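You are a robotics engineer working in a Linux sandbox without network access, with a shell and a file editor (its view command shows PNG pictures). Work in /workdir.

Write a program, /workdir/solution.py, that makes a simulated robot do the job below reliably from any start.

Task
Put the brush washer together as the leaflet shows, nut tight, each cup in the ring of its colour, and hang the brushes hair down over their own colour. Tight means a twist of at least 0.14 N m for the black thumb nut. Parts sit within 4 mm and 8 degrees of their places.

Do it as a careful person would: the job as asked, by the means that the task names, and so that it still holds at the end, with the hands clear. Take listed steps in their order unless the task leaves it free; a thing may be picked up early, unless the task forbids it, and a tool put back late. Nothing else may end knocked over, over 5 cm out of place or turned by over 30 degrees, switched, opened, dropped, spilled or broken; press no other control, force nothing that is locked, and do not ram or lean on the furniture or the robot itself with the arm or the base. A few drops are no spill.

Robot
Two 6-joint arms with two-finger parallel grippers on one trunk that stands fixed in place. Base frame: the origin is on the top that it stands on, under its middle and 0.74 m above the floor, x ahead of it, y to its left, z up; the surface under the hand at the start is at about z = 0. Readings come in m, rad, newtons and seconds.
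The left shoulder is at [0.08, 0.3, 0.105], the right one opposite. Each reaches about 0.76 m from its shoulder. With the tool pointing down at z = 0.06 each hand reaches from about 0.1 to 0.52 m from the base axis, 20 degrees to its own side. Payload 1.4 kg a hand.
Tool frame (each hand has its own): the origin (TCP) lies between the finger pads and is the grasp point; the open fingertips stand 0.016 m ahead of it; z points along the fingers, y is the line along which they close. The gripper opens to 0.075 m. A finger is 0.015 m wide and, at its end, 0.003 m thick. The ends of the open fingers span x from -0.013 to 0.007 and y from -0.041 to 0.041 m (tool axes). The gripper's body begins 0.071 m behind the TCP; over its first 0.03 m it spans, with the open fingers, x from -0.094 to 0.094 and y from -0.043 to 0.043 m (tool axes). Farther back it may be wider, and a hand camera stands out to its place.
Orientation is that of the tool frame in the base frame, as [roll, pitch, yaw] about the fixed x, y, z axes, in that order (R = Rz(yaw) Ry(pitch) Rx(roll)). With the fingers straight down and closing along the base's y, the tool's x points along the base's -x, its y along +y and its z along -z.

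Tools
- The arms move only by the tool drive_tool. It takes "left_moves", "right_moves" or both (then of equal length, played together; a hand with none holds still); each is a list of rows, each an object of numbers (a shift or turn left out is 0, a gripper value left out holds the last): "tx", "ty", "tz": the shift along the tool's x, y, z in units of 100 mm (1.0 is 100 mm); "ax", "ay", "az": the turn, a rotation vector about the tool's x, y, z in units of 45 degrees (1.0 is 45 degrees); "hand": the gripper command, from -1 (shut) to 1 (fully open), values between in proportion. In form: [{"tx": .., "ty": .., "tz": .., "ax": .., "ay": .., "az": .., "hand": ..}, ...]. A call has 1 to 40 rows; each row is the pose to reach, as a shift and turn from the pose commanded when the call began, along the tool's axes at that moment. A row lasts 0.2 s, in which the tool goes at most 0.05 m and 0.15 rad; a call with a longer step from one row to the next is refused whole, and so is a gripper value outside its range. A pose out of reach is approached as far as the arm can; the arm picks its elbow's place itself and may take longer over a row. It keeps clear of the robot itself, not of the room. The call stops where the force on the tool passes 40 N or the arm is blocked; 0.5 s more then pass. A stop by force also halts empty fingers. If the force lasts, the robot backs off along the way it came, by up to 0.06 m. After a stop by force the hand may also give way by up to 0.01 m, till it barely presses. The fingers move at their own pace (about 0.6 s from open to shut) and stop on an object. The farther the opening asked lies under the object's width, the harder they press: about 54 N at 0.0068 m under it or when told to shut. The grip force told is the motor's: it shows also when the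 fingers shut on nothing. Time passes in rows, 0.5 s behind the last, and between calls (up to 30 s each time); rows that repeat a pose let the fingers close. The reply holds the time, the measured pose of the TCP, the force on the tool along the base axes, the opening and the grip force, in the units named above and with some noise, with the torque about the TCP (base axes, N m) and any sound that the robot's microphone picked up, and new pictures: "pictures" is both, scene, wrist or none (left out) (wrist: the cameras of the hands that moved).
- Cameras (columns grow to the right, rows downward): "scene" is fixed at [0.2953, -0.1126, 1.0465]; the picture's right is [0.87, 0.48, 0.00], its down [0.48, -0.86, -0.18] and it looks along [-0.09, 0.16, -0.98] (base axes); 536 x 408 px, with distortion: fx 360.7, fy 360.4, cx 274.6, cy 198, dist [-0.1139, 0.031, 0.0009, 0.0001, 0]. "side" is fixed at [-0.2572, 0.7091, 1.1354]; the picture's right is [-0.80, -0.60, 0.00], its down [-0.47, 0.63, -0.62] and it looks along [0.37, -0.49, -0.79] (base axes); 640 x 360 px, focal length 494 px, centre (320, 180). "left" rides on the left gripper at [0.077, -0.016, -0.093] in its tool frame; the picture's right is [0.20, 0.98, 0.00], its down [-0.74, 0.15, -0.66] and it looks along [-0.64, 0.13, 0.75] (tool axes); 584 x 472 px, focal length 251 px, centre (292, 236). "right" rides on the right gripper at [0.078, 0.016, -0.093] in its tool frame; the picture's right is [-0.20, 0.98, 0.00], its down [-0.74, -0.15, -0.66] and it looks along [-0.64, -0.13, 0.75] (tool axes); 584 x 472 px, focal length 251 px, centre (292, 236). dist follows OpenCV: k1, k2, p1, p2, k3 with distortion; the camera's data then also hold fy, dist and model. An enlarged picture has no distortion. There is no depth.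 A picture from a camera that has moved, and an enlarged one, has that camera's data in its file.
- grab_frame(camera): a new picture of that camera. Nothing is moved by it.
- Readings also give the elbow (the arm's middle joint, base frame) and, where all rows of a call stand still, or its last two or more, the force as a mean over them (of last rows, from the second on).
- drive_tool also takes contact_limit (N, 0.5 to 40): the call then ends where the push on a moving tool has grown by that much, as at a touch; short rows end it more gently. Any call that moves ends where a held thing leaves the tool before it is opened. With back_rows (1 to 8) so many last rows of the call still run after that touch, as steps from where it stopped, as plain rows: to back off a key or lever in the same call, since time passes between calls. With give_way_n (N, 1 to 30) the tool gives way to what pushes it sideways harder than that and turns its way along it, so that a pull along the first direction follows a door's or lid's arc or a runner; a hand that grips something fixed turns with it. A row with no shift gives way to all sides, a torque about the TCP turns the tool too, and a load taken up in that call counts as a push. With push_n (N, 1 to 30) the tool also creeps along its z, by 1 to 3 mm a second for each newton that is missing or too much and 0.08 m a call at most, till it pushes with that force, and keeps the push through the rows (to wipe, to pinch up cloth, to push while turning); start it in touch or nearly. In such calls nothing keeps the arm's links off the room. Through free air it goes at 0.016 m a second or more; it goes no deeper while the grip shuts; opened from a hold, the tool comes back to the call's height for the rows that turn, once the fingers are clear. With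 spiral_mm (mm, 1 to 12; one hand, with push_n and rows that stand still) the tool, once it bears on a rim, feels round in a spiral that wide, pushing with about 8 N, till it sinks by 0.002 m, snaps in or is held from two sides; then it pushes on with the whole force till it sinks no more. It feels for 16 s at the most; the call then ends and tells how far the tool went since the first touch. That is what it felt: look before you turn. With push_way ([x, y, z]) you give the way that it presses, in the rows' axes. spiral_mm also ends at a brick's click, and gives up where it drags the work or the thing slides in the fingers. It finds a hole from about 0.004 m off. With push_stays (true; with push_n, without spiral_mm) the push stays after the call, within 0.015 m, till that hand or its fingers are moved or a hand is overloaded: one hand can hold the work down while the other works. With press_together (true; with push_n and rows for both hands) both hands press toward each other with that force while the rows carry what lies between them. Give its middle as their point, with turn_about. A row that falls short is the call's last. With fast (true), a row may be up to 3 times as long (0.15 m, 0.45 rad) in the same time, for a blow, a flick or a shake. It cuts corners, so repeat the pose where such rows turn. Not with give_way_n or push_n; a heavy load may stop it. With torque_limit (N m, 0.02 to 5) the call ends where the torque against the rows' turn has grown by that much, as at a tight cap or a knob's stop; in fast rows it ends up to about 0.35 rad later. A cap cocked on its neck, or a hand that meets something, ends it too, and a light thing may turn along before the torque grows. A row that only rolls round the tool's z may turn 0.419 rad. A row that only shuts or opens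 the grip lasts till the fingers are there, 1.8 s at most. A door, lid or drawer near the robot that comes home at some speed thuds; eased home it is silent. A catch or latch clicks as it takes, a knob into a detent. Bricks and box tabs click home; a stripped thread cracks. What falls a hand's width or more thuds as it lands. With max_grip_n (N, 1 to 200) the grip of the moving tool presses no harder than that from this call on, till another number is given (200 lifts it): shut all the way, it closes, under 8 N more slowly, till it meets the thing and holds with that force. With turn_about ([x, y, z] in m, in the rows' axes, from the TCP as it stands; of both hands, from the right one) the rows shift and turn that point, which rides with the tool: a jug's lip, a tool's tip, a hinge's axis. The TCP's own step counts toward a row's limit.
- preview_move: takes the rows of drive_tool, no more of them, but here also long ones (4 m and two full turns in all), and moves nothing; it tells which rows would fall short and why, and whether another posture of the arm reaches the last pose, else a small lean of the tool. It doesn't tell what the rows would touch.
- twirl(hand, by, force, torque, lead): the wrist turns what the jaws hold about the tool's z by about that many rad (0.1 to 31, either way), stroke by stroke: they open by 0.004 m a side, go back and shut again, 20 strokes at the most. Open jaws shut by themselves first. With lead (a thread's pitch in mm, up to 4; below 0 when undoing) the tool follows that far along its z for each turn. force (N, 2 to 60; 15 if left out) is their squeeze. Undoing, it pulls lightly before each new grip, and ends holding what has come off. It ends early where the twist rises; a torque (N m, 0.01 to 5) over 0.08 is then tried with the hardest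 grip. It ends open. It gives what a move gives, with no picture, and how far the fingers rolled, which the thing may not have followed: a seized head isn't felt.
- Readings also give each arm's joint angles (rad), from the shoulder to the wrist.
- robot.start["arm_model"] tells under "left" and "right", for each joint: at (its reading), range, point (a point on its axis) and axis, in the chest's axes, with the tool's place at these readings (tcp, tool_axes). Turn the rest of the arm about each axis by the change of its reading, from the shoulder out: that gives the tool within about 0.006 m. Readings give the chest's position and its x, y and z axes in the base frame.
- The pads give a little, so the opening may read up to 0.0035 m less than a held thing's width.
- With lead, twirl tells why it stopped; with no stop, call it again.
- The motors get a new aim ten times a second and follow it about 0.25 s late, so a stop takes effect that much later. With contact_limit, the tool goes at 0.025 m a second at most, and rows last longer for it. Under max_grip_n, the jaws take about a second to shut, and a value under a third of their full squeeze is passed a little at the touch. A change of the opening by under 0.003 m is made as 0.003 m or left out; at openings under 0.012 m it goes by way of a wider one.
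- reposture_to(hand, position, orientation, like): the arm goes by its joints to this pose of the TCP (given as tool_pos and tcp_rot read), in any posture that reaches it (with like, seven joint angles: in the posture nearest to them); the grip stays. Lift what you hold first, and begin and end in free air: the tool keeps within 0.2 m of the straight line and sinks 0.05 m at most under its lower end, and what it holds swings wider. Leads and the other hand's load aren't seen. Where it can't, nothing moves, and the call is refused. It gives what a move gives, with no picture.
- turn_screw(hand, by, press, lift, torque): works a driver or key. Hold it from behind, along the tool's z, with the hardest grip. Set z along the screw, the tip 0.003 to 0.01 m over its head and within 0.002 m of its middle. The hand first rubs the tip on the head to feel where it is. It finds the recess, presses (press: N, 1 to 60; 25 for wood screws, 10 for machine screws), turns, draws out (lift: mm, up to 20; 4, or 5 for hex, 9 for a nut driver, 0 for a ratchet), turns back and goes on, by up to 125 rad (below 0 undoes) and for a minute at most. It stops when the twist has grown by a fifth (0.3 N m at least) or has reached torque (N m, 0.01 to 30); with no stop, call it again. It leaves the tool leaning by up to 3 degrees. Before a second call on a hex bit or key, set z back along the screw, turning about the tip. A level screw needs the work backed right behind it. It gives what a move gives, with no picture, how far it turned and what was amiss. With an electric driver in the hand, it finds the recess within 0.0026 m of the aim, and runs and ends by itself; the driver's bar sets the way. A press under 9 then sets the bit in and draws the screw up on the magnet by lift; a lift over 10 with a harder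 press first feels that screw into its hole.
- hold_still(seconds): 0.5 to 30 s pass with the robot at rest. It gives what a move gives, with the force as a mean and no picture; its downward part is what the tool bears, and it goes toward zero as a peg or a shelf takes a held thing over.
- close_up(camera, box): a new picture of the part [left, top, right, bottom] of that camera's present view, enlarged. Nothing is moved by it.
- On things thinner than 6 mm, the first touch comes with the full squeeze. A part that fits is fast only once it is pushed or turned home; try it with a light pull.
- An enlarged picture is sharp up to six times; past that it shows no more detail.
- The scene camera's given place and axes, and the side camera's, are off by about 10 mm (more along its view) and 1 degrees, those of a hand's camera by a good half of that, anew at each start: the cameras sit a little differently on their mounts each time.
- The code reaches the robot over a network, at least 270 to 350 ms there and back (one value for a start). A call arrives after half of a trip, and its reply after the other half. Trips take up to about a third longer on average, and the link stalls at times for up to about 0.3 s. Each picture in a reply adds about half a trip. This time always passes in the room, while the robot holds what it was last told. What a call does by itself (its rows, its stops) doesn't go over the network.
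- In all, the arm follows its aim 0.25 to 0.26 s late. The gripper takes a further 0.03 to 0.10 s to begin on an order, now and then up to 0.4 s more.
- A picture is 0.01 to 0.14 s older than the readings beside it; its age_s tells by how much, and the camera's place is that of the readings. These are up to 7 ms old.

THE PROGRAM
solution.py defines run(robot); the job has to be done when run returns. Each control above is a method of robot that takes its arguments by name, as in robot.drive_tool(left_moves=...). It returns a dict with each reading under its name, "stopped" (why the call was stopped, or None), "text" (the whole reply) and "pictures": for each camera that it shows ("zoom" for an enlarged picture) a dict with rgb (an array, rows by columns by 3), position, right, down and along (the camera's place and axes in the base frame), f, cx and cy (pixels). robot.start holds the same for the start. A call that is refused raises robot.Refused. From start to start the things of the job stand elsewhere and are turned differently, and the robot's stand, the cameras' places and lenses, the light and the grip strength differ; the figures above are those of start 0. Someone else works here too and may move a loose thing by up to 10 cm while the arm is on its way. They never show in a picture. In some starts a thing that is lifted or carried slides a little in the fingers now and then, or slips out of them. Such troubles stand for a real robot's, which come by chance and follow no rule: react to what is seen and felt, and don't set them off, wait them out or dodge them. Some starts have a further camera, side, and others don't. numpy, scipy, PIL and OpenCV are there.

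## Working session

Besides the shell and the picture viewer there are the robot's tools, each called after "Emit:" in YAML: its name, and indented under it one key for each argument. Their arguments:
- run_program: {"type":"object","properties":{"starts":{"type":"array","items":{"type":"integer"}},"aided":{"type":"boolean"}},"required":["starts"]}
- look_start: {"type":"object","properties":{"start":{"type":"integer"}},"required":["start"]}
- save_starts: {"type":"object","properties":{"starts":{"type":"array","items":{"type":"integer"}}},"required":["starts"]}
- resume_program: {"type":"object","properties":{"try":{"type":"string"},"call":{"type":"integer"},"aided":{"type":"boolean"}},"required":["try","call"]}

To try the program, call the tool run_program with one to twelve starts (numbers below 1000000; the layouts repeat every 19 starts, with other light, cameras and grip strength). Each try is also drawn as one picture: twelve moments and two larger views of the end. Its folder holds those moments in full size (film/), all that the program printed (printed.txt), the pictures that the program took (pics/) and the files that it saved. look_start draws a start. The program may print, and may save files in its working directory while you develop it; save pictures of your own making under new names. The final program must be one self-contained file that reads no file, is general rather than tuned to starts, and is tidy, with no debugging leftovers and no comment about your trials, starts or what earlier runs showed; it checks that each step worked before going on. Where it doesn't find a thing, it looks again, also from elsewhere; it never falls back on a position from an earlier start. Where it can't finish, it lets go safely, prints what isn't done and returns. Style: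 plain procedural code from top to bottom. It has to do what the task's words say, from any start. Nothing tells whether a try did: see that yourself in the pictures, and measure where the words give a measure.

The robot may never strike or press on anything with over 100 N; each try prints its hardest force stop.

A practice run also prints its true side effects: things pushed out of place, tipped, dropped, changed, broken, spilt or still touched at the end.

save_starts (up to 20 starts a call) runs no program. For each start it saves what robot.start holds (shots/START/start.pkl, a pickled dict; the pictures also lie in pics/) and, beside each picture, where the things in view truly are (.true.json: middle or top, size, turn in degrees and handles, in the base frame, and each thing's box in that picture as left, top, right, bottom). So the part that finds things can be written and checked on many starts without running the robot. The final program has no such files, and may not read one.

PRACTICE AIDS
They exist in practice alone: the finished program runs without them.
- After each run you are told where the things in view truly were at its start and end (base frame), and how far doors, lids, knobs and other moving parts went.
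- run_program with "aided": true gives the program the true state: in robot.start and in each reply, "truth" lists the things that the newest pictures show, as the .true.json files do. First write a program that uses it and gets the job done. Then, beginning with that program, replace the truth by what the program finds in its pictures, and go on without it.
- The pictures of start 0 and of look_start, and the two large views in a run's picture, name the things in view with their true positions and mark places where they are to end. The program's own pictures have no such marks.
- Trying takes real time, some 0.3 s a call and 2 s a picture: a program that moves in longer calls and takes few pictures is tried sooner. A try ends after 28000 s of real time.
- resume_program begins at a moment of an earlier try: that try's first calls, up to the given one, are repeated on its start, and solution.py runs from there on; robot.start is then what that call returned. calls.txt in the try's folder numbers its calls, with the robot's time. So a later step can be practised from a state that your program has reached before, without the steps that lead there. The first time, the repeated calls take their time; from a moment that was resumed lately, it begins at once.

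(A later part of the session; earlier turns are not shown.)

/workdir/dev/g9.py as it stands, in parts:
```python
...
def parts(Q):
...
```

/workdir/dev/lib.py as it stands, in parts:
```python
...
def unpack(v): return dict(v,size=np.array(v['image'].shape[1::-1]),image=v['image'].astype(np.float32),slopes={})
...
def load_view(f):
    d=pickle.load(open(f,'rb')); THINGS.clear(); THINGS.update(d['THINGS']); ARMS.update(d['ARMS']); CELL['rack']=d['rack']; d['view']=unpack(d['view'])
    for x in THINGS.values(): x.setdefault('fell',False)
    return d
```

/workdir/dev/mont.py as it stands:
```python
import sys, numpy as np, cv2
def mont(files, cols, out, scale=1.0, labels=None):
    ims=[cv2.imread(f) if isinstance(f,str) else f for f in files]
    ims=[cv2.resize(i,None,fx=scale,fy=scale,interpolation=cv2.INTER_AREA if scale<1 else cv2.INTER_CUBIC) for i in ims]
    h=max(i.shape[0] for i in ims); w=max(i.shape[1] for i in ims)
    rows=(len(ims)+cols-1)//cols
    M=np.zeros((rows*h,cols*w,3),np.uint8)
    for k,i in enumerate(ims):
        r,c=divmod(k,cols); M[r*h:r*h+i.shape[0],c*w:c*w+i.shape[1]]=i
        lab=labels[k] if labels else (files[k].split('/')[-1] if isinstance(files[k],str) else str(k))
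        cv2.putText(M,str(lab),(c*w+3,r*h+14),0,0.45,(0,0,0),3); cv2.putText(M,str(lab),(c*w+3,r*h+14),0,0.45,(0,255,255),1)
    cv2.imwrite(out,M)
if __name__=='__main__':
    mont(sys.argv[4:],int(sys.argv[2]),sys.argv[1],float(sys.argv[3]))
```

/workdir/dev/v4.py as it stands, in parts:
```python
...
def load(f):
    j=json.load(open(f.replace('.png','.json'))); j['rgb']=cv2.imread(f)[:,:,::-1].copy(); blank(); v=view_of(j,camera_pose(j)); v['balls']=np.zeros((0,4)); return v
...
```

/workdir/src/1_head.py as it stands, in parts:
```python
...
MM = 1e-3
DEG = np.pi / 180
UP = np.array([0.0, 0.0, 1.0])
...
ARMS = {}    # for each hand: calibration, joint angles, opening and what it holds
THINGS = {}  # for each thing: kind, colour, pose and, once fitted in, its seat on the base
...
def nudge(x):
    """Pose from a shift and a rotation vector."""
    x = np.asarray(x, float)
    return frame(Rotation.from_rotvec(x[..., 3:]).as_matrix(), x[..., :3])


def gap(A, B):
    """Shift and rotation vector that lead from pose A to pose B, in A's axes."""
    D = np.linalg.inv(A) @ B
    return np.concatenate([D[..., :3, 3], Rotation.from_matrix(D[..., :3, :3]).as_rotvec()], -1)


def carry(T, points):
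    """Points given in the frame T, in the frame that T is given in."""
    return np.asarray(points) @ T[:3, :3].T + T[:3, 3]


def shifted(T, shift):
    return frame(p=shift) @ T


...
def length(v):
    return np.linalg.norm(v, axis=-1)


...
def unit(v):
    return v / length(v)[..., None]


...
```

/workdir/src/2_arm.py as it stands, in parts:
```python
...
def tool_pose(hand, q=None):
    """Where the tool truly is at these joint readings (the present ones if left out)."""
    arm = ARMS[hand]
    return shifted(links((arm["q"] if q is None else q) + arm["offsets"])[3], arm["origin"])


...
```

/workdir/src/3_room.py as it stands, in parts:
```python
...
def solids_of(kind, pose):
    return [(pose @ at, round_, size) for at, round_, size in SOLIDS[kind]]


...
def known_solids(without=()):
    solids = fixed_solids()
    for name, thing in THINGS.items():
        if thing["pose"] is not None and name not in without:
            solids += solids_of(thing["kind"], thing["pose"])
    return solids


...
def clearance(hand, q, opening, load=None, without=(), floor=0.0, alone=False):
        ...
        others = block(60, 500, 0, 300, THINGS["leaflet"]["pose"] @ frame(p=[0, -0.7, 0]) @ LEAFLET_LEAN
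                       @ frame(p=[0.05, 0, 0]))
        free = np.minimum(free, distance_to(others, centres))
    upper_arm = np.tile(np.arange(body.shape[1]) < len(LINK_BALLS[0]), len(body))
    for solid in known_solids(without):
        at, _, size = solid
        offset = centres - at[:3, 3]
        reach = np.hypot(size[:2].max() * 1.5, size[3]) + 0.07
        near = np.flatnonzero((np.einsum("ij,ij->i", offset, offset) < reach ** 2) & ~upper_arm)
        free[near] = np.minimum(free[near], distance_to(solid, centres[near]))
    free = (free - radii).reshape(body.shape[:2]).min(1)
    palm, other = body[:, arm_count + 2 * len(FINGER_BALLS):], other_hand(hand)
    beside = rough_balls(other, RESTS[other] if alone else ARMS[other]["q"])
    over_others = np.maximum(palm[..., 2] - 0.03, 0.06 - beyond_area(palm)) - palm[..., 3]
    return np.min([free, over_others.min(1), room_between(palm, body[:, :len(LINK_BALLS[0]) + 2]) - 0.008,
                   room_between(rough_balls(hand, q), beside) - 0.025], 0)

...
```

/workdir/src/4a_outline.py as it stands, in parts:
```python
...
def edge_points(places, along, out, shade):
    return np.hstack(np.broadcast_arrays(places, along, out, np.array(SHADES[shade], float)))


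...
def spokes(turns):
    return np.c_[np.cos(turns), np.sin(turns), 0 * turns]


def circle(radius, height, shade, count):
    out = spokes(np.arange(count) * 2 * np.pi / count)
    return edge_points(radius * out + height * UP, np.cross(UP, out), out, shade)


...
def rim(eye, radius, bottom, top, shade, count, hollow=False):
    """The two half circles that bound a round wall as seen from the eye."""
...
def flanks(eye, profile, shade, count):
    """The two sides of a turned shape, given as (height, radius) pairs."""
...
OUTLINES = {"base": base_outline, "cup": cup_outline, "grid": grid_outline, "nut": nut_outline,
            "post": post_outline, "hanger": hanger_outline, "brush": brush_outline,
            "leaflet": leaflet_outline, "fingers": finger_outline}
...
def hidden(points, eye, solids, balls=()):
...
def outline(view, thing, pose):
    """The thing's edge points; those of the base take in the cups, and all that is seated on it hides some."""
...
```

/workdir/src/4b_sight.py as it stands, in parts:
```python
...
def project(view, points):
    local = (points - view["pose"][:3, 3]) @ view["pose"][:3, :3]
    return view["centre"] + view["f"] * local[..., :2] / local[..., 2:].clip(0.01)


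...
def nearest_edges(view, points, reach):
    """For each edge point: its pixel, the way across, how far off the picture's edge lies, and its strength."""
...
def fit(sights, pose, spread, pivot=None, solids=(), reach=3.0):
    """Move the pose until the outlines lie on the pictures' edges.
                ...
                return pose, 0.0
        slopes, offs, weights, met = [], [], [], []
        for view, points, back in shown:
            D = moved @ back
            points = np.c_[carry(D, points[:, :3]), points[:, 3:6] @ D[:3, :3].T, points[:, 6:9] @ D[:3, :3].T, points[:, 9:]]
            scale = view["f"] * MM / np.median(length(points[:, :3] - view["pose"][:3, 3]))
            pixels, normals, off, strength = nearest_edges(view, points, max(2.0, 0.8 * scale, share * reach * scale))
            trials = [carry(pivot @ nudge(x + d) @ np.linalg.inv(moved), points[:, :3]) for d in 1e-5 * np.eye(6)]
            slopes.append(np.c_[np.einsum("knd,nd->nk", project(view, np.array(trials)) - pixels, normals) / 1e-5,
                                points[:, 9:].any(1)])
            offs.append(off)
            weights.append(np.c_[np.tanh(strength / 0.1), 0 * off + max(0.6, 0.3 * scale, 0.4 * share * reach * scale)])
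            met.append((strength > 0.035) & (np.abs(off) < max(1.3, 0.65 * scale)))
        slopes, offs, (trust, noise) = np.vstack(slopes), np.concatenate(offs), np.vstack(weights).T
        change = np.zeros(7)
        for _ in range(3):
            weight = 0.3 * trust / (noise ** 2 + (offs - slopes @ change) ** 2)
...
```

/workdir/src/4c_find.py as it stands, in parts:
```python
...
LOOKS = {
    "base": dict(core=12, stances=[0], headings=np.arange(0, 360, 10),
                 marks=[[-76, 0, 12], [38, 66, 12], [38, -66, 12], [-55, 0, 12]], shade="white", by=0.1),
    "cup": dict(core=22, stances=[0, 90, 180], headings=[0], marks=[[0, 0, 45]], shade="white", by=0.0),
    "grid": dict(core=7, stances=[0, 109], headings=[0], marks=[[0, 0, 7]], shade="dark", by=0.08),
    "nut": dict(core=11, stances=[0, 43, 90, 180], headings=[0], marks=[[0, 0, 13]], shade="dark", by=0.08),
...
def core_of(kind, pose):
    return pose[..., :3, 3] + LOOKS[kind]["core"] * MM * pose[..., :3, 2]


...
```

View /tmp/m.jpg

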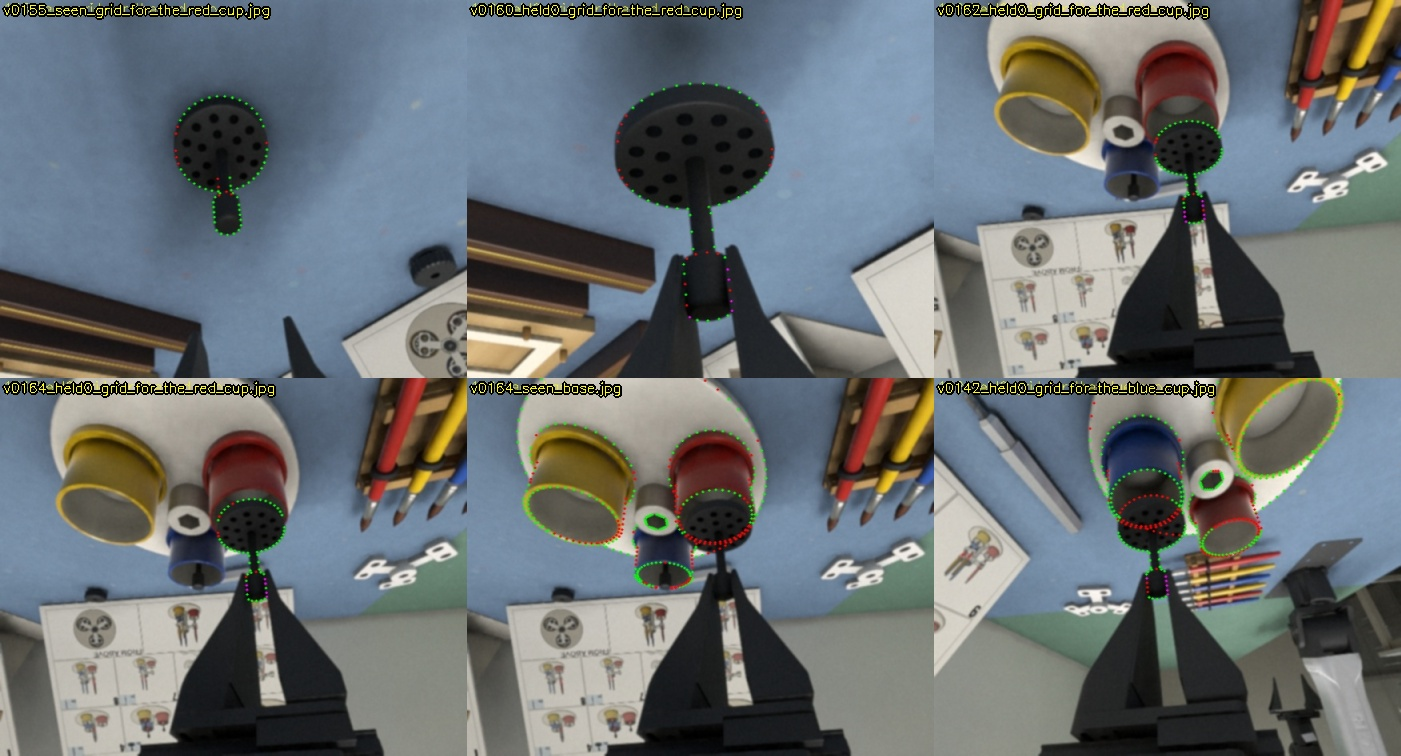

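```bash
cd /workdir/dev; cat > h1.py <<'EOF'
from lib import *
import re
def true_of(truth,name,pose):
    th=THINGS[name]; mid=dict(base=18,cup=22.5,grid=27,post=63,hanger=10,nut=8,brush=85)[th['kind']]; key=th['kind']
    c=carry(pose,mid*MM*UP)
    T=[t for t in truth if key in t['name'].split()[-1] and (not th['colour'] or th['colour'] in t['name'])]
    if not T: return None
    if key=='hanger': c=carry(pose,14*MM*UP); P=[np.array(t['handles'][0]) for t in T]
    else: P=[np.array(t['centre']) for t in T]
    k=np.argmin([length(p-c) for p in P]); return c-P[k]
if __name__=='__main__':
  for run in sorted(glob.glob('/workdir/runs/026_*')):
    out={}
    for f in sorted(glob.glob(run+'/s*_held0.pkl')):
        d=load_view(f); name=d['name']; th=THINGS[name]; hand=d['hand']; v=d['view']
        if th['kind']=='brush' or th['pose'] is None: continue
        own=length(v['pose'][:3,3]-(tool_pose(hand)@ARMS[hand]['mount'])[:3,3])<.003
        if not own: continue
        eb=true_of(d['truth'],'base',THINGS['base']['pose']); 
        if eb is None: continue
        los=unit(core_of(th['kind'],d['pose'])-v['pose'][:3,3])
        r=[]
        for pose in (d['pose'],fit([(v,th)],d['pose'],[8,8,8,.7,3,1],solids=known_solids([name]),reach=3)[0]):
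            e=true_of(d['truth'],name,pose)
            if e is None: break
            e=e-eb; r+=[e@los/MM,length(e-los*(e@los))/MM]
        else: out.setdefault((th['kind'],hand),[]).append(r)
    print(run[-8:])
    for k,r in out.items(): print('   ',k,len(r),np.median(r,0), np.abs(r).max(0))
EOF
OMP_NUM_THREADS=1 timeout 500 python3 h1.py
```

```text
6_start1
    ('cup', 'left') 4 [-0.02  0.53  0.02  0.52] [0.55 1.26 0.34 1.25]
    ('cup', 'right') 2 [1.01 1.33 1.04 1.32] [1.23 1.43 1.26 1.42]
    ('grid', 'right') 2 [-0.8   0.22  1.73  0.26] [0.92 0.27 2.21 0.38]
    ('grid', 'left') 4 [-0.23  1.34  1.06  1.24] [0.64 1.77 2.26 1.66]
    ('post', 'left') 2 [ 0.21  0.3  -2.1   0.72] [0.42 0.55 2.72 1.1 ]
    ('hanger', 'left') 3 [-0.18  1.12 -0.68  1.27] [0.59 1.15 1.07 1.29]
    ('nut', 'left') 2 [-0.54  1.55 -0.55  1.59] [0.87 1.78 0.99 1.81]
_start10
    ('cup', 'left') 9 [0.32 0.87 1.54 1.03] [0.77 1.7  4.34 1.76]
    ('grid', 'left') 4 [-0.1   0.97  1.91  1.05] [0.56 1.37 3.38 1.28]
    ('grid', 'right') 2 [-0.18  0.96 -1.04  1.12] [0.68 1.01 1.94 1.47]
_start11
    ('cup', 'left') 3 [0.21 0.67 0.2  0.74] [0.4  1.11 0.25 1.17]
    ('cup', 'right') 4 [1.97 1.25 2.17 1.26] [2.88 1.39 2.88 1.32]
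    ('grid', 'right') 5 [1.92 1.7  3.08 1.73] [2.84 2.29 5.07 2.36]
    ('grid', 'left') 2 [0.93 1.51 3.6  1.43] [1.5  1.94 3.65 1.69]
    ('post', 'right') 4 [ 0.28  1.29 -1.83  1.32] [0.4  1.8  1.99 1.75]
    ('hanger', 'left') 2 [1.99 0.8  1.34 0.86] [2.15 0.82 1.62 0.92]
    ('nut', 'right') 2 [-1.43  1.84 -1.71  1.74] [1.55 2.   2.16 1.93]
6_start2
    ('cup', 'left') 6 [-0.27  0.7   0.14  0.65] [0.78 1.2  3.3  1.25]
    ('grid', 'left') 4 [-0.74  0.86  2.27  0.65] [1.12 0.97 5.26 0.83]
    ('grid', 'right') 3 [0.9  0.53 4.7  1.11] [1.14 0.74 4.84 1.22]
    ('post', 'left') 2 [-0.48  0.72  3.51  0.64] [0.62 0.74 4.05 0.86]
    ('hanger', 'left') 2 [-0.72  0.65 -0.99  0.64] [1.11 0.78 1.43 0.78]
    ('nut', 'left') 2 [-1.14  0.67 -1.98  0.64] [1.29 0.73 2.22 0.66]
6_start4
    ('cup', 'left') 4 [-0.4   0.87 -0.29  0.84] [0.85 1.1  0.88 1.02]
    ('cup', 'right') 3 [ 0.16  0.7  -0.38  0.71] [0.91 1.04 0.93 0.95]
    ('grid', 'right') 7 [-0.35  1.36 -1.    0.99] [4.37 2.14 4.5  1.7 ]
    ('grid', 'left') 2 [-0.76  1.74  0.52  1.64] [0.78 2.05 0.8  1.92]
    ('hanger', 'left') 2 [ 1.08  1.07 -0.65  1.34] [1.32 1.09 1.12 1.41]
    ('nut', 'right') 1 [0.6  1.31 2.26 1.35] [0.6  1.31 2.26 1.35]
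6_start5
    ('cup', 'right') 4 [-0.18  1.46 -0.1   1.5 ] [1.2  1.71 0.59 1.72]
    ('cup', 'left') 3 [0.35 1.21 0.2  1.28] [0.41 1.95 0.49 1.89]
    ('grid', 'left') 3 [1.35 0.2  1.45 0.48] [1.64 0.44 1.66 0.69]
    ('grid', 'right') 5 [0.76 1.05 2.9  1.19] [5.69 1.62 5.95 1.65]
    ('hanger', 'left') 2 [-2.07  1.45 -2.52  1.48] [2.23 1.61 2.78 1.64]
    ('nut', 'left') 2 [-1.15  0.94 -1.73  0.98] [2.79 0.98 2.11 1.01]
6_start6
    ('cup', 'left') 5 [ 0.12  0.83 -0.17  0.81] [1.06 1.59 1.16 1.55]
    ('cup', 'right') 4 [1.63 1.73 4.1  1.58] [3.32 2.18 4.15 2.  ]
    ('grid', 'left') 7 [-1.07  1.14  0.85  1.37] [1.76 1.86 2.86 2.27]
    ('post', 'left') 3 [0.71 1.5  0.39 1.35] [0.89 1.65 0.44 1.42]
    ('hanger', 'left') 2 [-1.41  1.72 -1.31  1.59] [1.66 1.86 1.58 1.8 ]
    ('nut', 'left') 2 [-1.6   1.47 -1.46  1.44] [1.75 1.57 1.7  1.54]
6_start7
    ('cup', 'left') 6 [-0.16  0.85  0.36  0.79] [0.72 1.02 1.04 1.  ]
    ('grid', 'left') 7 [-0.41  0.82  2.81  1.26] [0.86 1.56 4.6  2.  ]
    ('post', 'left') 3 [ 0.18  0.63 -1.03  0.61] [0.18 0.96 1.1  0.83]
    ('hanger', 'left') 2 [-0.43  1.01 -0.29  0.84] [0.49 1.54 0.33 1.41]
    ('nut', 'left') 2 [-0.88  1.04 -0.74  0.84] [1.   1.12 1.22 0.94]
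```

```bash
cd /workdir/dev; cat > h2.py <<'EOF'
from lib import *
ims=[]
for f in ['026_start4/s0160_held0','026_start4/s0138_held0','026_start4/s0162_held0']:
    d=load_view('/workdir/runs/'+f+'.pkl'); name=d['name']; th=THINGS[name]; v=d['view']; hand=d['hand']
    los=unit(core_of('grid',d['pose'])-v['pose'][:3,3])
    for sp in (None,8):
        pose,share=(d['pose'],0) if sp is None else fit([(v,th)],shifted(d['pose'],-.004*los),[sp,sp,sp,2,3,1],reach=3)
        print(f,sp,share,(pose-d['pose'])[:3,3]@los/MM,gap(d['pose'],pose)/([MM]*3+[DEG]*3), length(core_of('grid',pose)-v['pose'][:3,3])/MM)
        c=project(v,carry(pose,[0,0,.02])); k=3 if '162' not in f else 6
        big=dict(v,image=cv2.resize(v['image'],None,fx=k,fy=k,interpolation=cv2.INTER_CUBIC),f=v['f']*k,centre=v['centre']*k,size=v['size']*k)
        im=(255*(big['image'].clip(0,255)/255)**.55).astype(np.uint8)[:,:,::-1].copy()
        for p in project(big,outline(v,th,pose)[:,:3]): cv2.circle(im,tuple(np.round(p-.5).astype(int).tolist()),2,(0,255,0),-1)
        x,y=(c*k).astype(int); im=cv2.copyMakeBorder(im,600,600,600,600,0)[y+600-560:y+600+440,x+600-350:x+600+350]; ims.append(im)
cv2.imwrite('/tmp/m.jpg',cv2.resize(np.hstack([ims[0],ims[1],ims[5]]),None,fx=.8,fy=.8))
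EOF
OMP_NUM_THREADS=1 timeout 500 python3 h2.py
```

```text
026_start4/s0160_held0 None 0 0.0 [0. 0. 0. 0. 0. 0.] 157.79965758792667
026_start4/s0160_held0 8 0.9310344827586207 -0.042247449229451006 [ 0.01 -0.07  0.03 -0.    0.03  0.  ] 157.7598960768276
026_start4/s0138_held0 None 0 0.0 [ 0.  0.  0. -0.  0.  0.] 158.37190130475105
026_start4/s0138_held0 8 0.9122807017543859 0.07763171951407521 [ 0.12  0.01 -0.05 -0.02 -0.05 -0.  ] 158.44949052285335
026_start4/s0162_held0 None 0 0.0 [-0.  0. -0.  0.  0.  0.] 157.97503355420173
026_start4/s0162_held0 8 0.9122807017543859 0.029365041713727825 [ 0.    0.03 -0.02 -0.    0.09 -0.  ] 158.01095840485428
```

View /tmp/m.jpg

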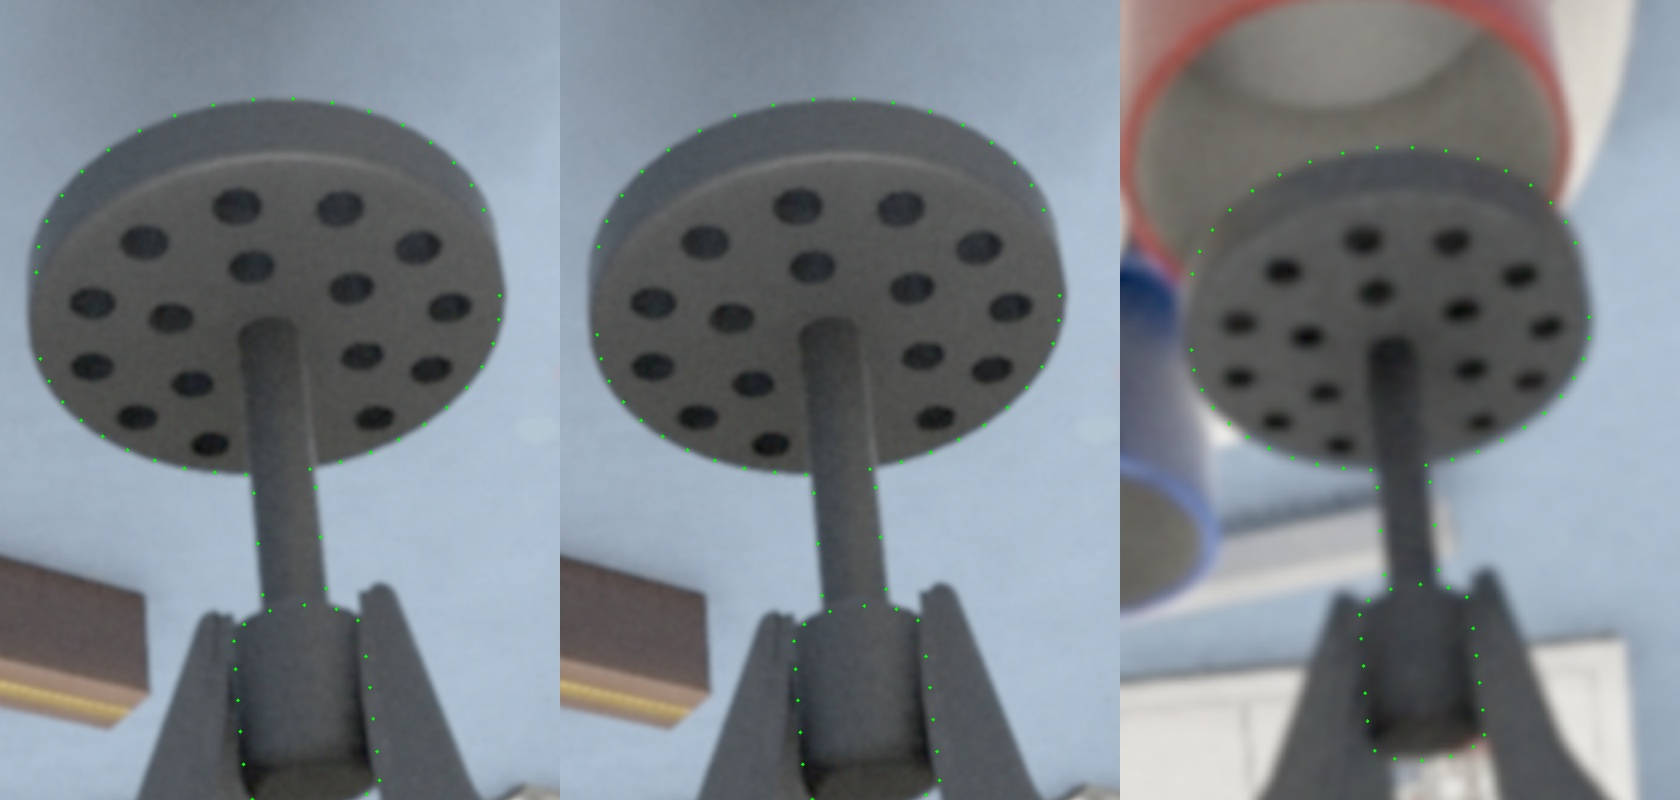

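```bash
cd /workdir/dev; python3 - <<'EOF'
import json,glob
seen={}
for f in glob.glob('/workdir/shots/*/pics/000_scene.true.json'):
    for t in json.load(open(f))['things']:
        seen.setdefault(t['name'],[]).append(t['size'])
for k,v in seen.items(): print(k,v[:3])
EOF
cat > h3.py <<'EOF'
from lib import *
def rrim(eye,radius,bottom,top,shade,count,rho):
    out=spokes(np.arange(count)*2*np.pi/count); parts=[]
    for z,sign in ((bottom+rho,-1),(top-rho,1)):
        c=(radius-rho)*out+z*UP; v=eye-c
        n=out*v[:,2:]-UP*np.einsum('ij,ij->i',v,out)[:,None]; n=unit(n*np.sign(v[:,2:]))
        keep=n[:,2]*sign>0
        parts.append(edge_points(c+rho*n,np.cross(UP,out),out,shade)[keep])
    return np.vstack(parts)
V=[]
for f in sorted(glob.glob('/workdir/runs/02[2-6]*/s*_held0.pkl')):
    d=pickle.load(open(f,'rb'))
    if 'grid' in d['name'] and d['THINGS'][d['name']]['pose'] is None: V.append((unpack(d['view']),d['pose']))
print(len(V))
P0=np.array([22.3,0,8,1,6,54,3.])
def model(eye,p):
    R,b,T,rho,kr,kt,sr=p
    return np.vstack([rrim(eye,R,0,T,'dark',72,max(rho,.01)),flanks(eye,[(1.5,R),(6.5,R)],'dark',3),rrim(eye,kr,40,kt,'dark',12,1)[-7:],flanks(eye,[(22,sr),(38,sr)],'dark',4)])
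def pts(v,pose,p,eye):
    q=model(eye,p); R=pose[:3,:3]; return np.c_[carry(pose,q[:,:3]*MM),q[:,3:6]@R.T,q[:,6:9]@R.T,q[:,9:]]
p=P0.copy(); poses=[x[1] for x in V]
for it in range(6):
    H=np.zeros((8,8)); g=np.zeros(8); keep=[]; rs=[]
    for (v,_),pose in zip(V,poses):
        eye=(v['pose'][:3,3]-pose[:3,3])@pose[:3,:3]/MM
        P=pts(v,pose,p,eye); u,n,off,st=nearest_edges(v,P,5 if it<2 else 2.5); ok=(st>.05)&~hidden(P[:,:3],v['pose'][:3,3],solids_of('grid',pose)[1:],v['balls'])
        J=[np.einsum('nd,nd->n',project(v,pts(v,pose@nudge(e),p,eye)[:,:3])-u,n)/1e-5 for e in 1e-5*np.eye(6)[:5]]
        K=[]
        for e in 1e-4*np.eye(7):
            Q=pts(v,pose,p+e,eye); K.append(np.einsum('nd,nd->n',project(v,Q[:,:3])-u,n)/1e-4 if len(Q)==len(P) else 0*off)
        K.append(np.ones(len(off)))
        J=np.array(J).T; K=np.array(K).T; w=ok/(.3+off**2*(it>1))
        A=np.linalg.inv(J.T*w@J+1e-3*np.eye(5)); B=J.T*w@K
        H+=K.T*w@K-B.T@A@B; g+=K.T@(w*off)-B.T@A@(J.T@(w*off)); keep.append((A,B,J.T@(w*off))); rs.append(np.sqrt(np.mean(off[ok]**2)))
    pri=np.diag([.1,1e6,.1,.1,.1,1e6,.1,1]); dx=np.linalg.solve(H+pri,g); p=p+dx[:7]
    poses=[pose@nudge(np.r_[A@(r-B@dx),0]) for pose,(A,B,r) in zip(poses,keep)]
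    print(p,dx[7],np.median(rs),np.median([ (q[:3,3]-x[1][:3,3])@unit(q[:3,3]-x[0]['pose'][:3,3])/MM for q,x in zip(poses,V)]))
EOF
OMP_NUM_THREADS=1 timeout 500 python3 h3.py
```

```text
brush washer base [[0.184, 0.184, 0.036], [0.184, 0.184, 0.036], [0.184, 0.184, 0.036]]
blue rinsing cup [[0.054, 0.054, 0.045], [0.054, 0.054, 0.045], [0.054, 0.054, 0.045]]
rinsing grid [[0.044, 0.044, 0.054], [0.044, 0.044, 0.054], [0.044, 0.044, 0.054]]
blue ringed brush [[0.019, 0.019, 0.17], [0.019, 0.019, 0.17], [0.019, 0.019, 0.17]]
red rinsing cup [[0.054, 0.054, 0.045], [0.054, 0.054, 0.045], [0.054, 0.054, 0.045]]
red ringed brush [[0.019, 0.019, 0.17], [0.019, 0.019, 0.17], [0.019, 0.019, 0.17]]
yellow rinsing cup [[0.054, 0.054, 0.045], [0.054, 0.054, 0.045], [0.054, 0.054, 0.045]]
yellow ringed brush [[0.019, 0.019, 0.17], [0.019, 0.019, 0.17], [0.019, 0.019, 0.17]]
hexagonal post [[0.016, 0.018, 0.126], [0.016, 0.018, 0.126], [0.016, 0.018, 0.126]]
three-armed hanger [[0.135, 0.117, 0.02], [0.135, 0.117, 0.02], [0.135, 0.117, 0.02]]
black thumb nut [[0.028, 0.028, 0.016], [0.028, 0.028, 0.016], [0.028, 0.028, 0.016]]
36
[22.68  0.    5.13 -0.18  5.87 54.    2.49] 2.393764856588549 1.1320167167386825 4.247627687006618
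[22.53  0.    5.47 -0.18  5.61 54.    2.37] 2.843877214791801 2.521276883418802 4.116604130052076
[22.24  0.    7.28 -0.18  5.68 54.    2.7 ] 0.016467360418248027 2.456445156798815 2.5558918494438356
[22.59  0.    6.42 -0.18  5.72 54.    2.73] 0.4016896536517121 1.287556493307042 2.6288605110519434
[22.79  0.    5.79 -0.18  5.72 54.    2.73] 0.4229772569608641 0.9084336477865607 2.8991050532195164
[22.85  0.    5.63 -0.18  5.72 54.    2.75] 0.33130189060069626 0.6883550869060236 2.7823975923129245
```

```bash
cd /workdir/dev; sed -i 's/P0=np.array(\[22.3,0,8,1,6,54,3.\])/P0=np.array([22.,1.5,6,.5,5.8,54,2.7])/; s/pri=np.diag(\[.1,1e6,.1,.1,.1,1e6,.1,1\])/pri=np.diag([1e7,1e7,.1,1e7,.1,.1,.1,1])/; s/rrim(eye,kr,40,kt,.dark.,12,1)\[-7:\]/rrim(eye,kr,40,kt,"dark",16,b)[-7:]/; s/range(6):/range(12):/; s/flanks(eye,\[(1.5,R),(6.5,R)\]/flanks(eye,[(1,R),(5,R)]/' h3.py; OMP_NUM_THREADS=1 timeout 500 python3 h3.py | tail -4; sed -i 's/22.,1.5,6,.5,5.8/22.,1.5,6,.02,5.8/' h3.py;  OMP_NUM_THREADS=1 timeout 500 python3 h3.py | tail -2; sed -i 's/22.,1.5,6,.02,5.8/22.,1.5,6,1.2,5.8/' h3.py;  OMP_NUM_THREADS=1 timeout 500 python3 h3.py | tail -2
```

```text
[22.    1.5   6.23  0.5   5.66 52.59  2.57] 0.7373628453505036 1.2931537785798932 -2.3135724843654826
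[22.    1.5   6.22  0.5   5.59 52.74  2.51] 1.0377444904882307 0.9445073472209174 -1.8874092672744123
[22.    1.5   6.24  0.5   5.66 52.56  2.56] 0.7340303876272511 1.2202045551994987 -2.294703627121864
[22.    1.5   6.22  0.5   5.59 52.73  2.52] 0.9748136092177933 0.948562622937103 -1.9630874353595675
[22.    1.5   5.32  0.02  5.6  52.49  2.5 ] 0.9706947086687951 0.9290987983733494 -2.2282109094870526
[22.    1.5   5.32  0.02  5.59 52.51  2.53] 0.8104161494207397 1.1474477570455641 -2.419305187670189
[22.    1.5   7.56  1.2   7.16 50.62  5.09] -0.115550141699443 nan -6.66815171296145
[22.    1.5   7.55  1.2   7.19 50.59  5.1 ] -0.00040685821475323273 nan -5.613429905869964
numpy/_core/fromnumeric.py:3860: RuntimeWarning: Mean of empty slice.
  return _methods._mean(a, axis=axis, dtype=dtype,
numpy/_core/_methods.py:144: RuntimeWarning: invalid value encountered in scalar divide
  ret = ret.dtype.type(ret / rcount)
```

```bash
cd /workdir/dev; cat > h4.py <<'EOF'
from h1 import *
import lib
V=[];Z=[]
for f in sorted(glob.glob('/workdir/runs/02[2-6]*/s*_held0.pkl')):
    d=pickle.load(open(f,'rb'))
    if 'grid' not in d['name']: continue
    d=load_view(f); name=d['name']; th=THINGS[name]; hand=d['hand']; v=d['view']
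    if th['pose'] is None: Z.append((v,d['pose'])); continue
    if length(v['pose'][:3,3]-(tool_pose(hand)@ARMS[hand]['mount'])[:3,3])>.003: continue
    eb=true_of(d['truth'],'base',THINGS['base']['pose']); e=true_of(d['truth'],name,d['pose'])
    if eb is not None and e is not None and d['pose'][2,2]>.99: V.append((v,d['pose'],core_of('grid',d['pose'])+.02*d['pose'][:3,2]-(e-eb),known_solids([name])))
print(len(V),len(Z))
def mk(R,b,T,kr,kt,sr,fl):
    return lambda eye,_: np.vstack([rim(eye,R,b,T,"dark",40),rim(eye,kr,40,kt,"dark",12),flanks(eye,[(41,kr),(kt-1,kr)],"dark",4),flanks(eye,[(22,sr),(38,sr)],"dark",3)]+[flanks(eye,[(b,R),(T,R)],'dark',2)]*fl)
th=dict(kind='grid')
for p in [(21.8,0,7.4,5.6,53.7,2.8,0),(22,0,6,5.7,53,2.6,1),(22,.3,5.7,5.7,52.3,2.6,1),(22,.5,5.5,5.7,52,2.6,1),(22.1,0,6,5.8,52,2.6,1),(22.1,0,6,5.8,53,2.6,1),(22,0,6,5.7,51.5,2.6,1)]:
    OUTLINES['grid']=mk(*p); E=[];S=[];D=[]
    for v,pose,c,so in V:
        q,s=fit([(v,th)],pose,[8,8,8,.7,3,1],solids=so,reach=3); los=unit(c-v['pose'][:3,3]); E.append((carry(q,[0,0,.027])-c)@los/MM)
    for v,pose in Z:
        q,s=fit([(v,th)],pose,[8,8,8,3,3,1],reach=3); S.append(s); D.append((q-pose)[:3,3]@unit(pose[:3,3]-v['pose'][:3,3])/MM)
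    print(p,'los',np.percentile(E,[10,50,90]),'zoom share',np.mean(S).round(3),np.percentile(D,[10,50,90]))
EOF
OMP_NUM_THREADS=1 timeout 500 python3 h4.py
```

```text
80 36
(21.8, 0, 7.4, 5.6, 53.7, 2.8, 0) los [-0.91  1.63  4.24] zoom share 0.923 [-0.44  0.04  0.59]
(22, 0, 6, 5.7, 53, 2.6, 1) los [-1.14  1.39  3.83] zoom share 0.926 [-1.5  -1.05 -0.62]
(22, 0.3, 5.7, 5.7, 52.3, 2.6, 1) los [-1.88 -0.09  2.87] zoom share 0.902 [-3.81 -2.99 -1.72]
(22, 0.5, 5.5, 5.7, 52, 2.6, 1) los [-2.25 -0.42  1.94] zoom share 0.907 [-4.13 -3.12 -1.93]
(22.1, 0, 6, 5.8, 52, 2.6, 1) los [-0.92  1.2   4.23] zoom share 0.902 [-2.78 -2.23 -0.28]
(22.1, 0, 6, 5.8, 53, 2.6, 1) los [-0.54  1.53  4.14] zoom share 0.932 [-1.08 -0.71 -0.04]
(22, 0, 6, 5.7, 51.5, 2.6, 1) los [-1.3   0.66  3.77] zoom share 0.9 [-3.54 -2.93 -1.05]
```

```bash
cd /workdir/dev; cat > h5.py <<'EOF'
from h1 import *
KIND=sys.argv[1]
V=[];z=None
for f in sorted(glob.glob('/workdir/runs/02[2-6]*/s*_held0.pkl')):
    d=pickle.load(open(f,'rb'))
    if d['THINGS'][d['name']]['kind']!=KIND: continue
    d=load_view(f); name=d['name']; th=THINGS[name]; hand=d['hand']; v=d['view']
    if th['pose'] is None: z=(f[:-16],name,v,d['pose'],[]); V.append(z); continue
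    if z is None or z[:2]!=(f[:-16],name) or length(v['pose'][:3,3]-(tool_pose(hand)@ARMS[hand]['mount'])[:3,3])>.003: continue
    eb=true_of(d['truth'],'base',THINGS['base']['pose']); e=true_of(d['truth'],name,d['pose'])
    if eb is not None and e is not None and d['pose'][2,2]>.99: z[4].append((v['pose'],shifted(d['pose'],-(e-eb)),dict(th)))
V=[z for z in V if z[4]]; print(len(V))
def test(p):
    E=[];S=[]
    for _,name,v,pose,L in V:
        th=L[0][2]; q,s=fit([(v,th)],pose,[8,8,8,3,3,1],reach=3); S.append(s); mid=[0,0,LOOKS[KIND]['core']*MM]
        d=length(carry(q,mid)-v['pose'][:3,3]); E.append(np.mean([d-length(carry(t,mid)-cam[:3,3]) for cam,t,_ in L])/MM)
    print(p,np.mean(S).round(3),np.percentile(E,[0,10,50,90,100]),np.std(E).round(2)); return np.array(E)
def mk(R,b,T,kr,kt,sr,fl):
    return lambda eye,_: np.vstack([rim(eye,R,b,T,"dark",40),rim(eye,kr,40,kt,"dark",12),flanks(eye,[(41,kr),(kt-1,kr)],"dark",4),flanks(eye,[(22,sr),(38,sr)],"dark",3)]+[flanks(eye,[(b,R),(T,R)],'dark',2)]*fl)
E=test('now')
if KIND=='grid':
  for p in [(22,0,6,5.7,53,2.6,1),(22,.3,5.7,5.7,52.3,2.6,1),(22.1,0,6,5.8,53,2.6,1),(22,0,6,5.8,53.5,2.6,1),(22,0,6,5.9,53,2.8,1),(22,0,5.5,5.9,53,2.8,1)]:
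    OUTLINES['grid']=mk(*p); E=test(p)
  print([(z[0][-7:],e.round(1).item()) for z,e in zip(V,E)])
EOF
for k in grid cup post hanger nut; do OMP_NUM_THREADS=1 timeout 500 python3 h5.py $k; done
```

```text
35
now 0.923 [-1.41 -0.1   1.74  3.49  5.14] 1.41
(22, 0, 6, 5.7, 53, 2.6, 1) 0.926 [-1.75 -1.1   0.23  2.13  3.97] 1.29
(22, 0.3, 5.7, 5.7, 52.3, 2.6, 1) 0.902 [-2.73 -2.48 -1.54 -0.12  1.21] 0.9
(22.1, 0, 6, 5.8, 53, 2.6, 1) 0.932 [-1.01 -0.42  0.77  2.56  4.3 ] 1.21
(22, 0, 6, 5.8, 53.5, 2.6, 1) 0.928 [-1.72 -0.85  1.05  2.99  4.56] 1.52
(22, 0, 6, 5.9, 53, 2.8, 1) 0.941 [-1.79 -1.13  0.35  2.15  3.88] 1.32
(22, 0, 5.5, 5.9, 53, 2.8, 1) 0.942 [-2.36 -1.69 -0.07  1.82  3.53] 1.46
[('_start0', 0.8), ('_start0', -1.6), ('_start0', -0.1), ('_start3', 0.4), ('_start0', -0.1), ('_start0', -1.7), ('_start0', 1.0), ('_start3', 1.8), ('_start3', 1.0), ('_start3', -1.4), ('_start1', 0.8), ('_start1', -0.7), ('_start1', -1.6), ('start10', -0.5), ('start10', -1.5), ('start10', -1.6), ('start11', 1.9), ('start11', 0.6), ('start11', 1.5), ('_start2', 1.4), ('_start2', 1.8), ('_start2', -0.9), ('_start4', -0.3), ('_start4', 2.3), ('_start4', -1.9), ('_start4', -2.4), ('_start5', -0.4), ('_start5', 3.5), ('_start5', 0.0), ('_start6', -1.4), ('_start6', -0.9), ('_start6', -2.2), ('_start7', 1.3), ('_start7', 1.5), ('_start7', -1.1)]
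39
now 0.948 [-0.64 -0.16  0.3   2.05  3.18] 0.98
8
now 0.895 [-2.53 -2.1  -1.43 -1.02 -1.  ] 0.5
10
now 0.942 [-4.64 -3.54 -1.11 -0.05  1.3 ] 1.55
9
now 0.96 [-4.43 -3.29 -2.42 -1.02  0.41] 1.25
```

```bash
cd /workdir; grep -n "TROUBLE\|stop " runs/026_start5/log.txt | cut -c1-220 | head -24; echo; awk '/MARK fit in the first yellow brush/{f=1} f{print; n++} n>42{exit}' runs/026_start5/log.txt | cut -c1-200
```

```text
243:[351 878s cpu94]   stop left stopped in row 18 (left hand): the torque grew by the amount asked; the commanded pose is now the measured one F [ 0.4 -0.1 -0.7] lag [ -61.9  -77.2   90.9   65.2  -64.6 1025.3] []
245:[356 887s cpu94]   stop left stopped in row 4 (left hand): the torque grew by the amount asked; the commanded pose is now the measured one F [ 1.5 -0.1  1.5] lag [-173.    -0.    -7.1   -5.8 -185.  2757.9] []
247:[361 894s cpu94]   stop left stopped in row 3 (left hand): the torque grew by the amount asked; the commanded pose is now the measured one F [ 0.7 -0.4  0.6] lag [-170.2   -9.3    2.8   -9.1 -171.6 2723.1] []
361:[481 1189s cpu127]   stop left None F [1.2 0.9 0.6] lag [-151.5  113.6 -128.9  373.5  -96.5 -390.3] ["left hand out of reach, approached as far as the arm can: row 1 (row 1: the arm would meet the robot's body; short
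369:[490 1225s cpu131] TROUBLE first yellow brush the first yellow brush has been moved
374:[499 1253s cpu132] TROUBLE first yellow brush the fingers have not got the first yellow brush
377:[502 1269s cpu133] TROUBLE first yellow brush the right arm was stopped on its way: the arm fell short
379:[504 1272s cpu133] TROUBLE first yellow brush the right arm was stopped on its way: the arm fell short
381:[506 1275s cpu134] TROUBLE first yellow brush the right arm was stopped on its way: the arm fell short
383:[508 1278s cpu134] TROUBLE first yellow brush the right arm was stopped on its way: the arm fell short
385:[510 1281s cpu134] TROUBLE first yellow brush the right arm was stopped on its way: the arm fell short
387:[512 1284s cpu134] TROUBLE first yellow brush the right arm was stopped on its way: the arm fell short
389:[514 1286s cpu134] TROUBLE first yellow brush the right arm was stopped on its way: the arm fell short
391:[516 1289s cpu135] TROUBLE first yellow brush the right arm was stopped on its way: the arm fell short
393:[518 1292s cpu135] TROUBLE first yellow brush the right arm was stopped on its way: the arm fell short

[483 1189s cpu127] MARK fit in the first yellow brush
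[485 1198s cpu130] route left 228 3
[487 1212s cpu131] route right 81 2
[490 1225s cpu131] seen first yellow brush 0.62 moved [  2.4 -24.5  -7. ] [0.  0.1 0. ] err[ 2.3  8.2 -8. ] tilt90
[490 1225s cpu131] TROUBLE first yellow brush the first yellow brush has been moved
[490 1225s cpu131] MARK fit in the first yellow brush
[490 1225s cpu132] route right 43 2
[494 1242s cpu132] seen first yellow brush 0.98 moved [-3.7 -6.   4.2] [ 0.3 -0.6  0. ] err[-1.5  1.3 -3.3] tilt90
[497 1248s cpu132] gripped first yellow brush left 14.60 [ 1.1  0.7  1.  -0.1  0.4 -0.6] tilt/lean [10.3  0. ]
[499 1253s cpu132] TROUBLE first yellow brush the fingers have not got the first yellow brush
[499 1253s cpu132] MARK fit in the first yellow brush
[500 1258s cpu133] route right 60 2
[502 1269s cpu133] TROUBLE first yellow brush the right arm was stopped on its way: the arm fell short
[502 1269s cpu133] MARK fit in the first yellow brush
[504 1272s cpu133] TROUBLE first yellow brush the right arm was stopped on its way: the arm fell short
[504 1272s cpu133] MARK fit in the first yellow brush
[506 1275s cpu134] TROUBLE first yellow brush the right arm was stopped on its way: the arm fell short
[506 1275s cpu134] MARK fit in the first yellow brush
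[508 1278s cpu134] TROUBLE first yellow brush the right arm was stopped on its way: the arm fell short
[508 1278s cpu134] MARK fit in the first yellow brush
[510 1281s cpu134] TROUBLE first yellow brush the right arm was stopped on its way: the arm fell short
[510 1281s cpu134] MARK fit in the first yellow brush
[512 1284s cpu134] TROUBLE first yellow brush the right arm was stopped on its way: the arm fell short
[512 1284s cpu134] MARK fit in the first yellow brush
[514 1286s cpu134] TROUBLE first yellow brush the right arm was stopped on its way: the arm fell short
[514 1286s cpu135] MARK fit in the first yellow brush
[516 1289s cpu135] TROUBLE first yellow brush the right arm was stopped on its way: the arm fell short
[516 1289s cpu135] MARK fit in the first yellow brush
[518 1292s cpu135] TROUBLE first yellow brush the right arm was stopped on its way: the arm fell short
[518 1292s cpu135] END too many troubles
[518 1292s cpu135] finished
```

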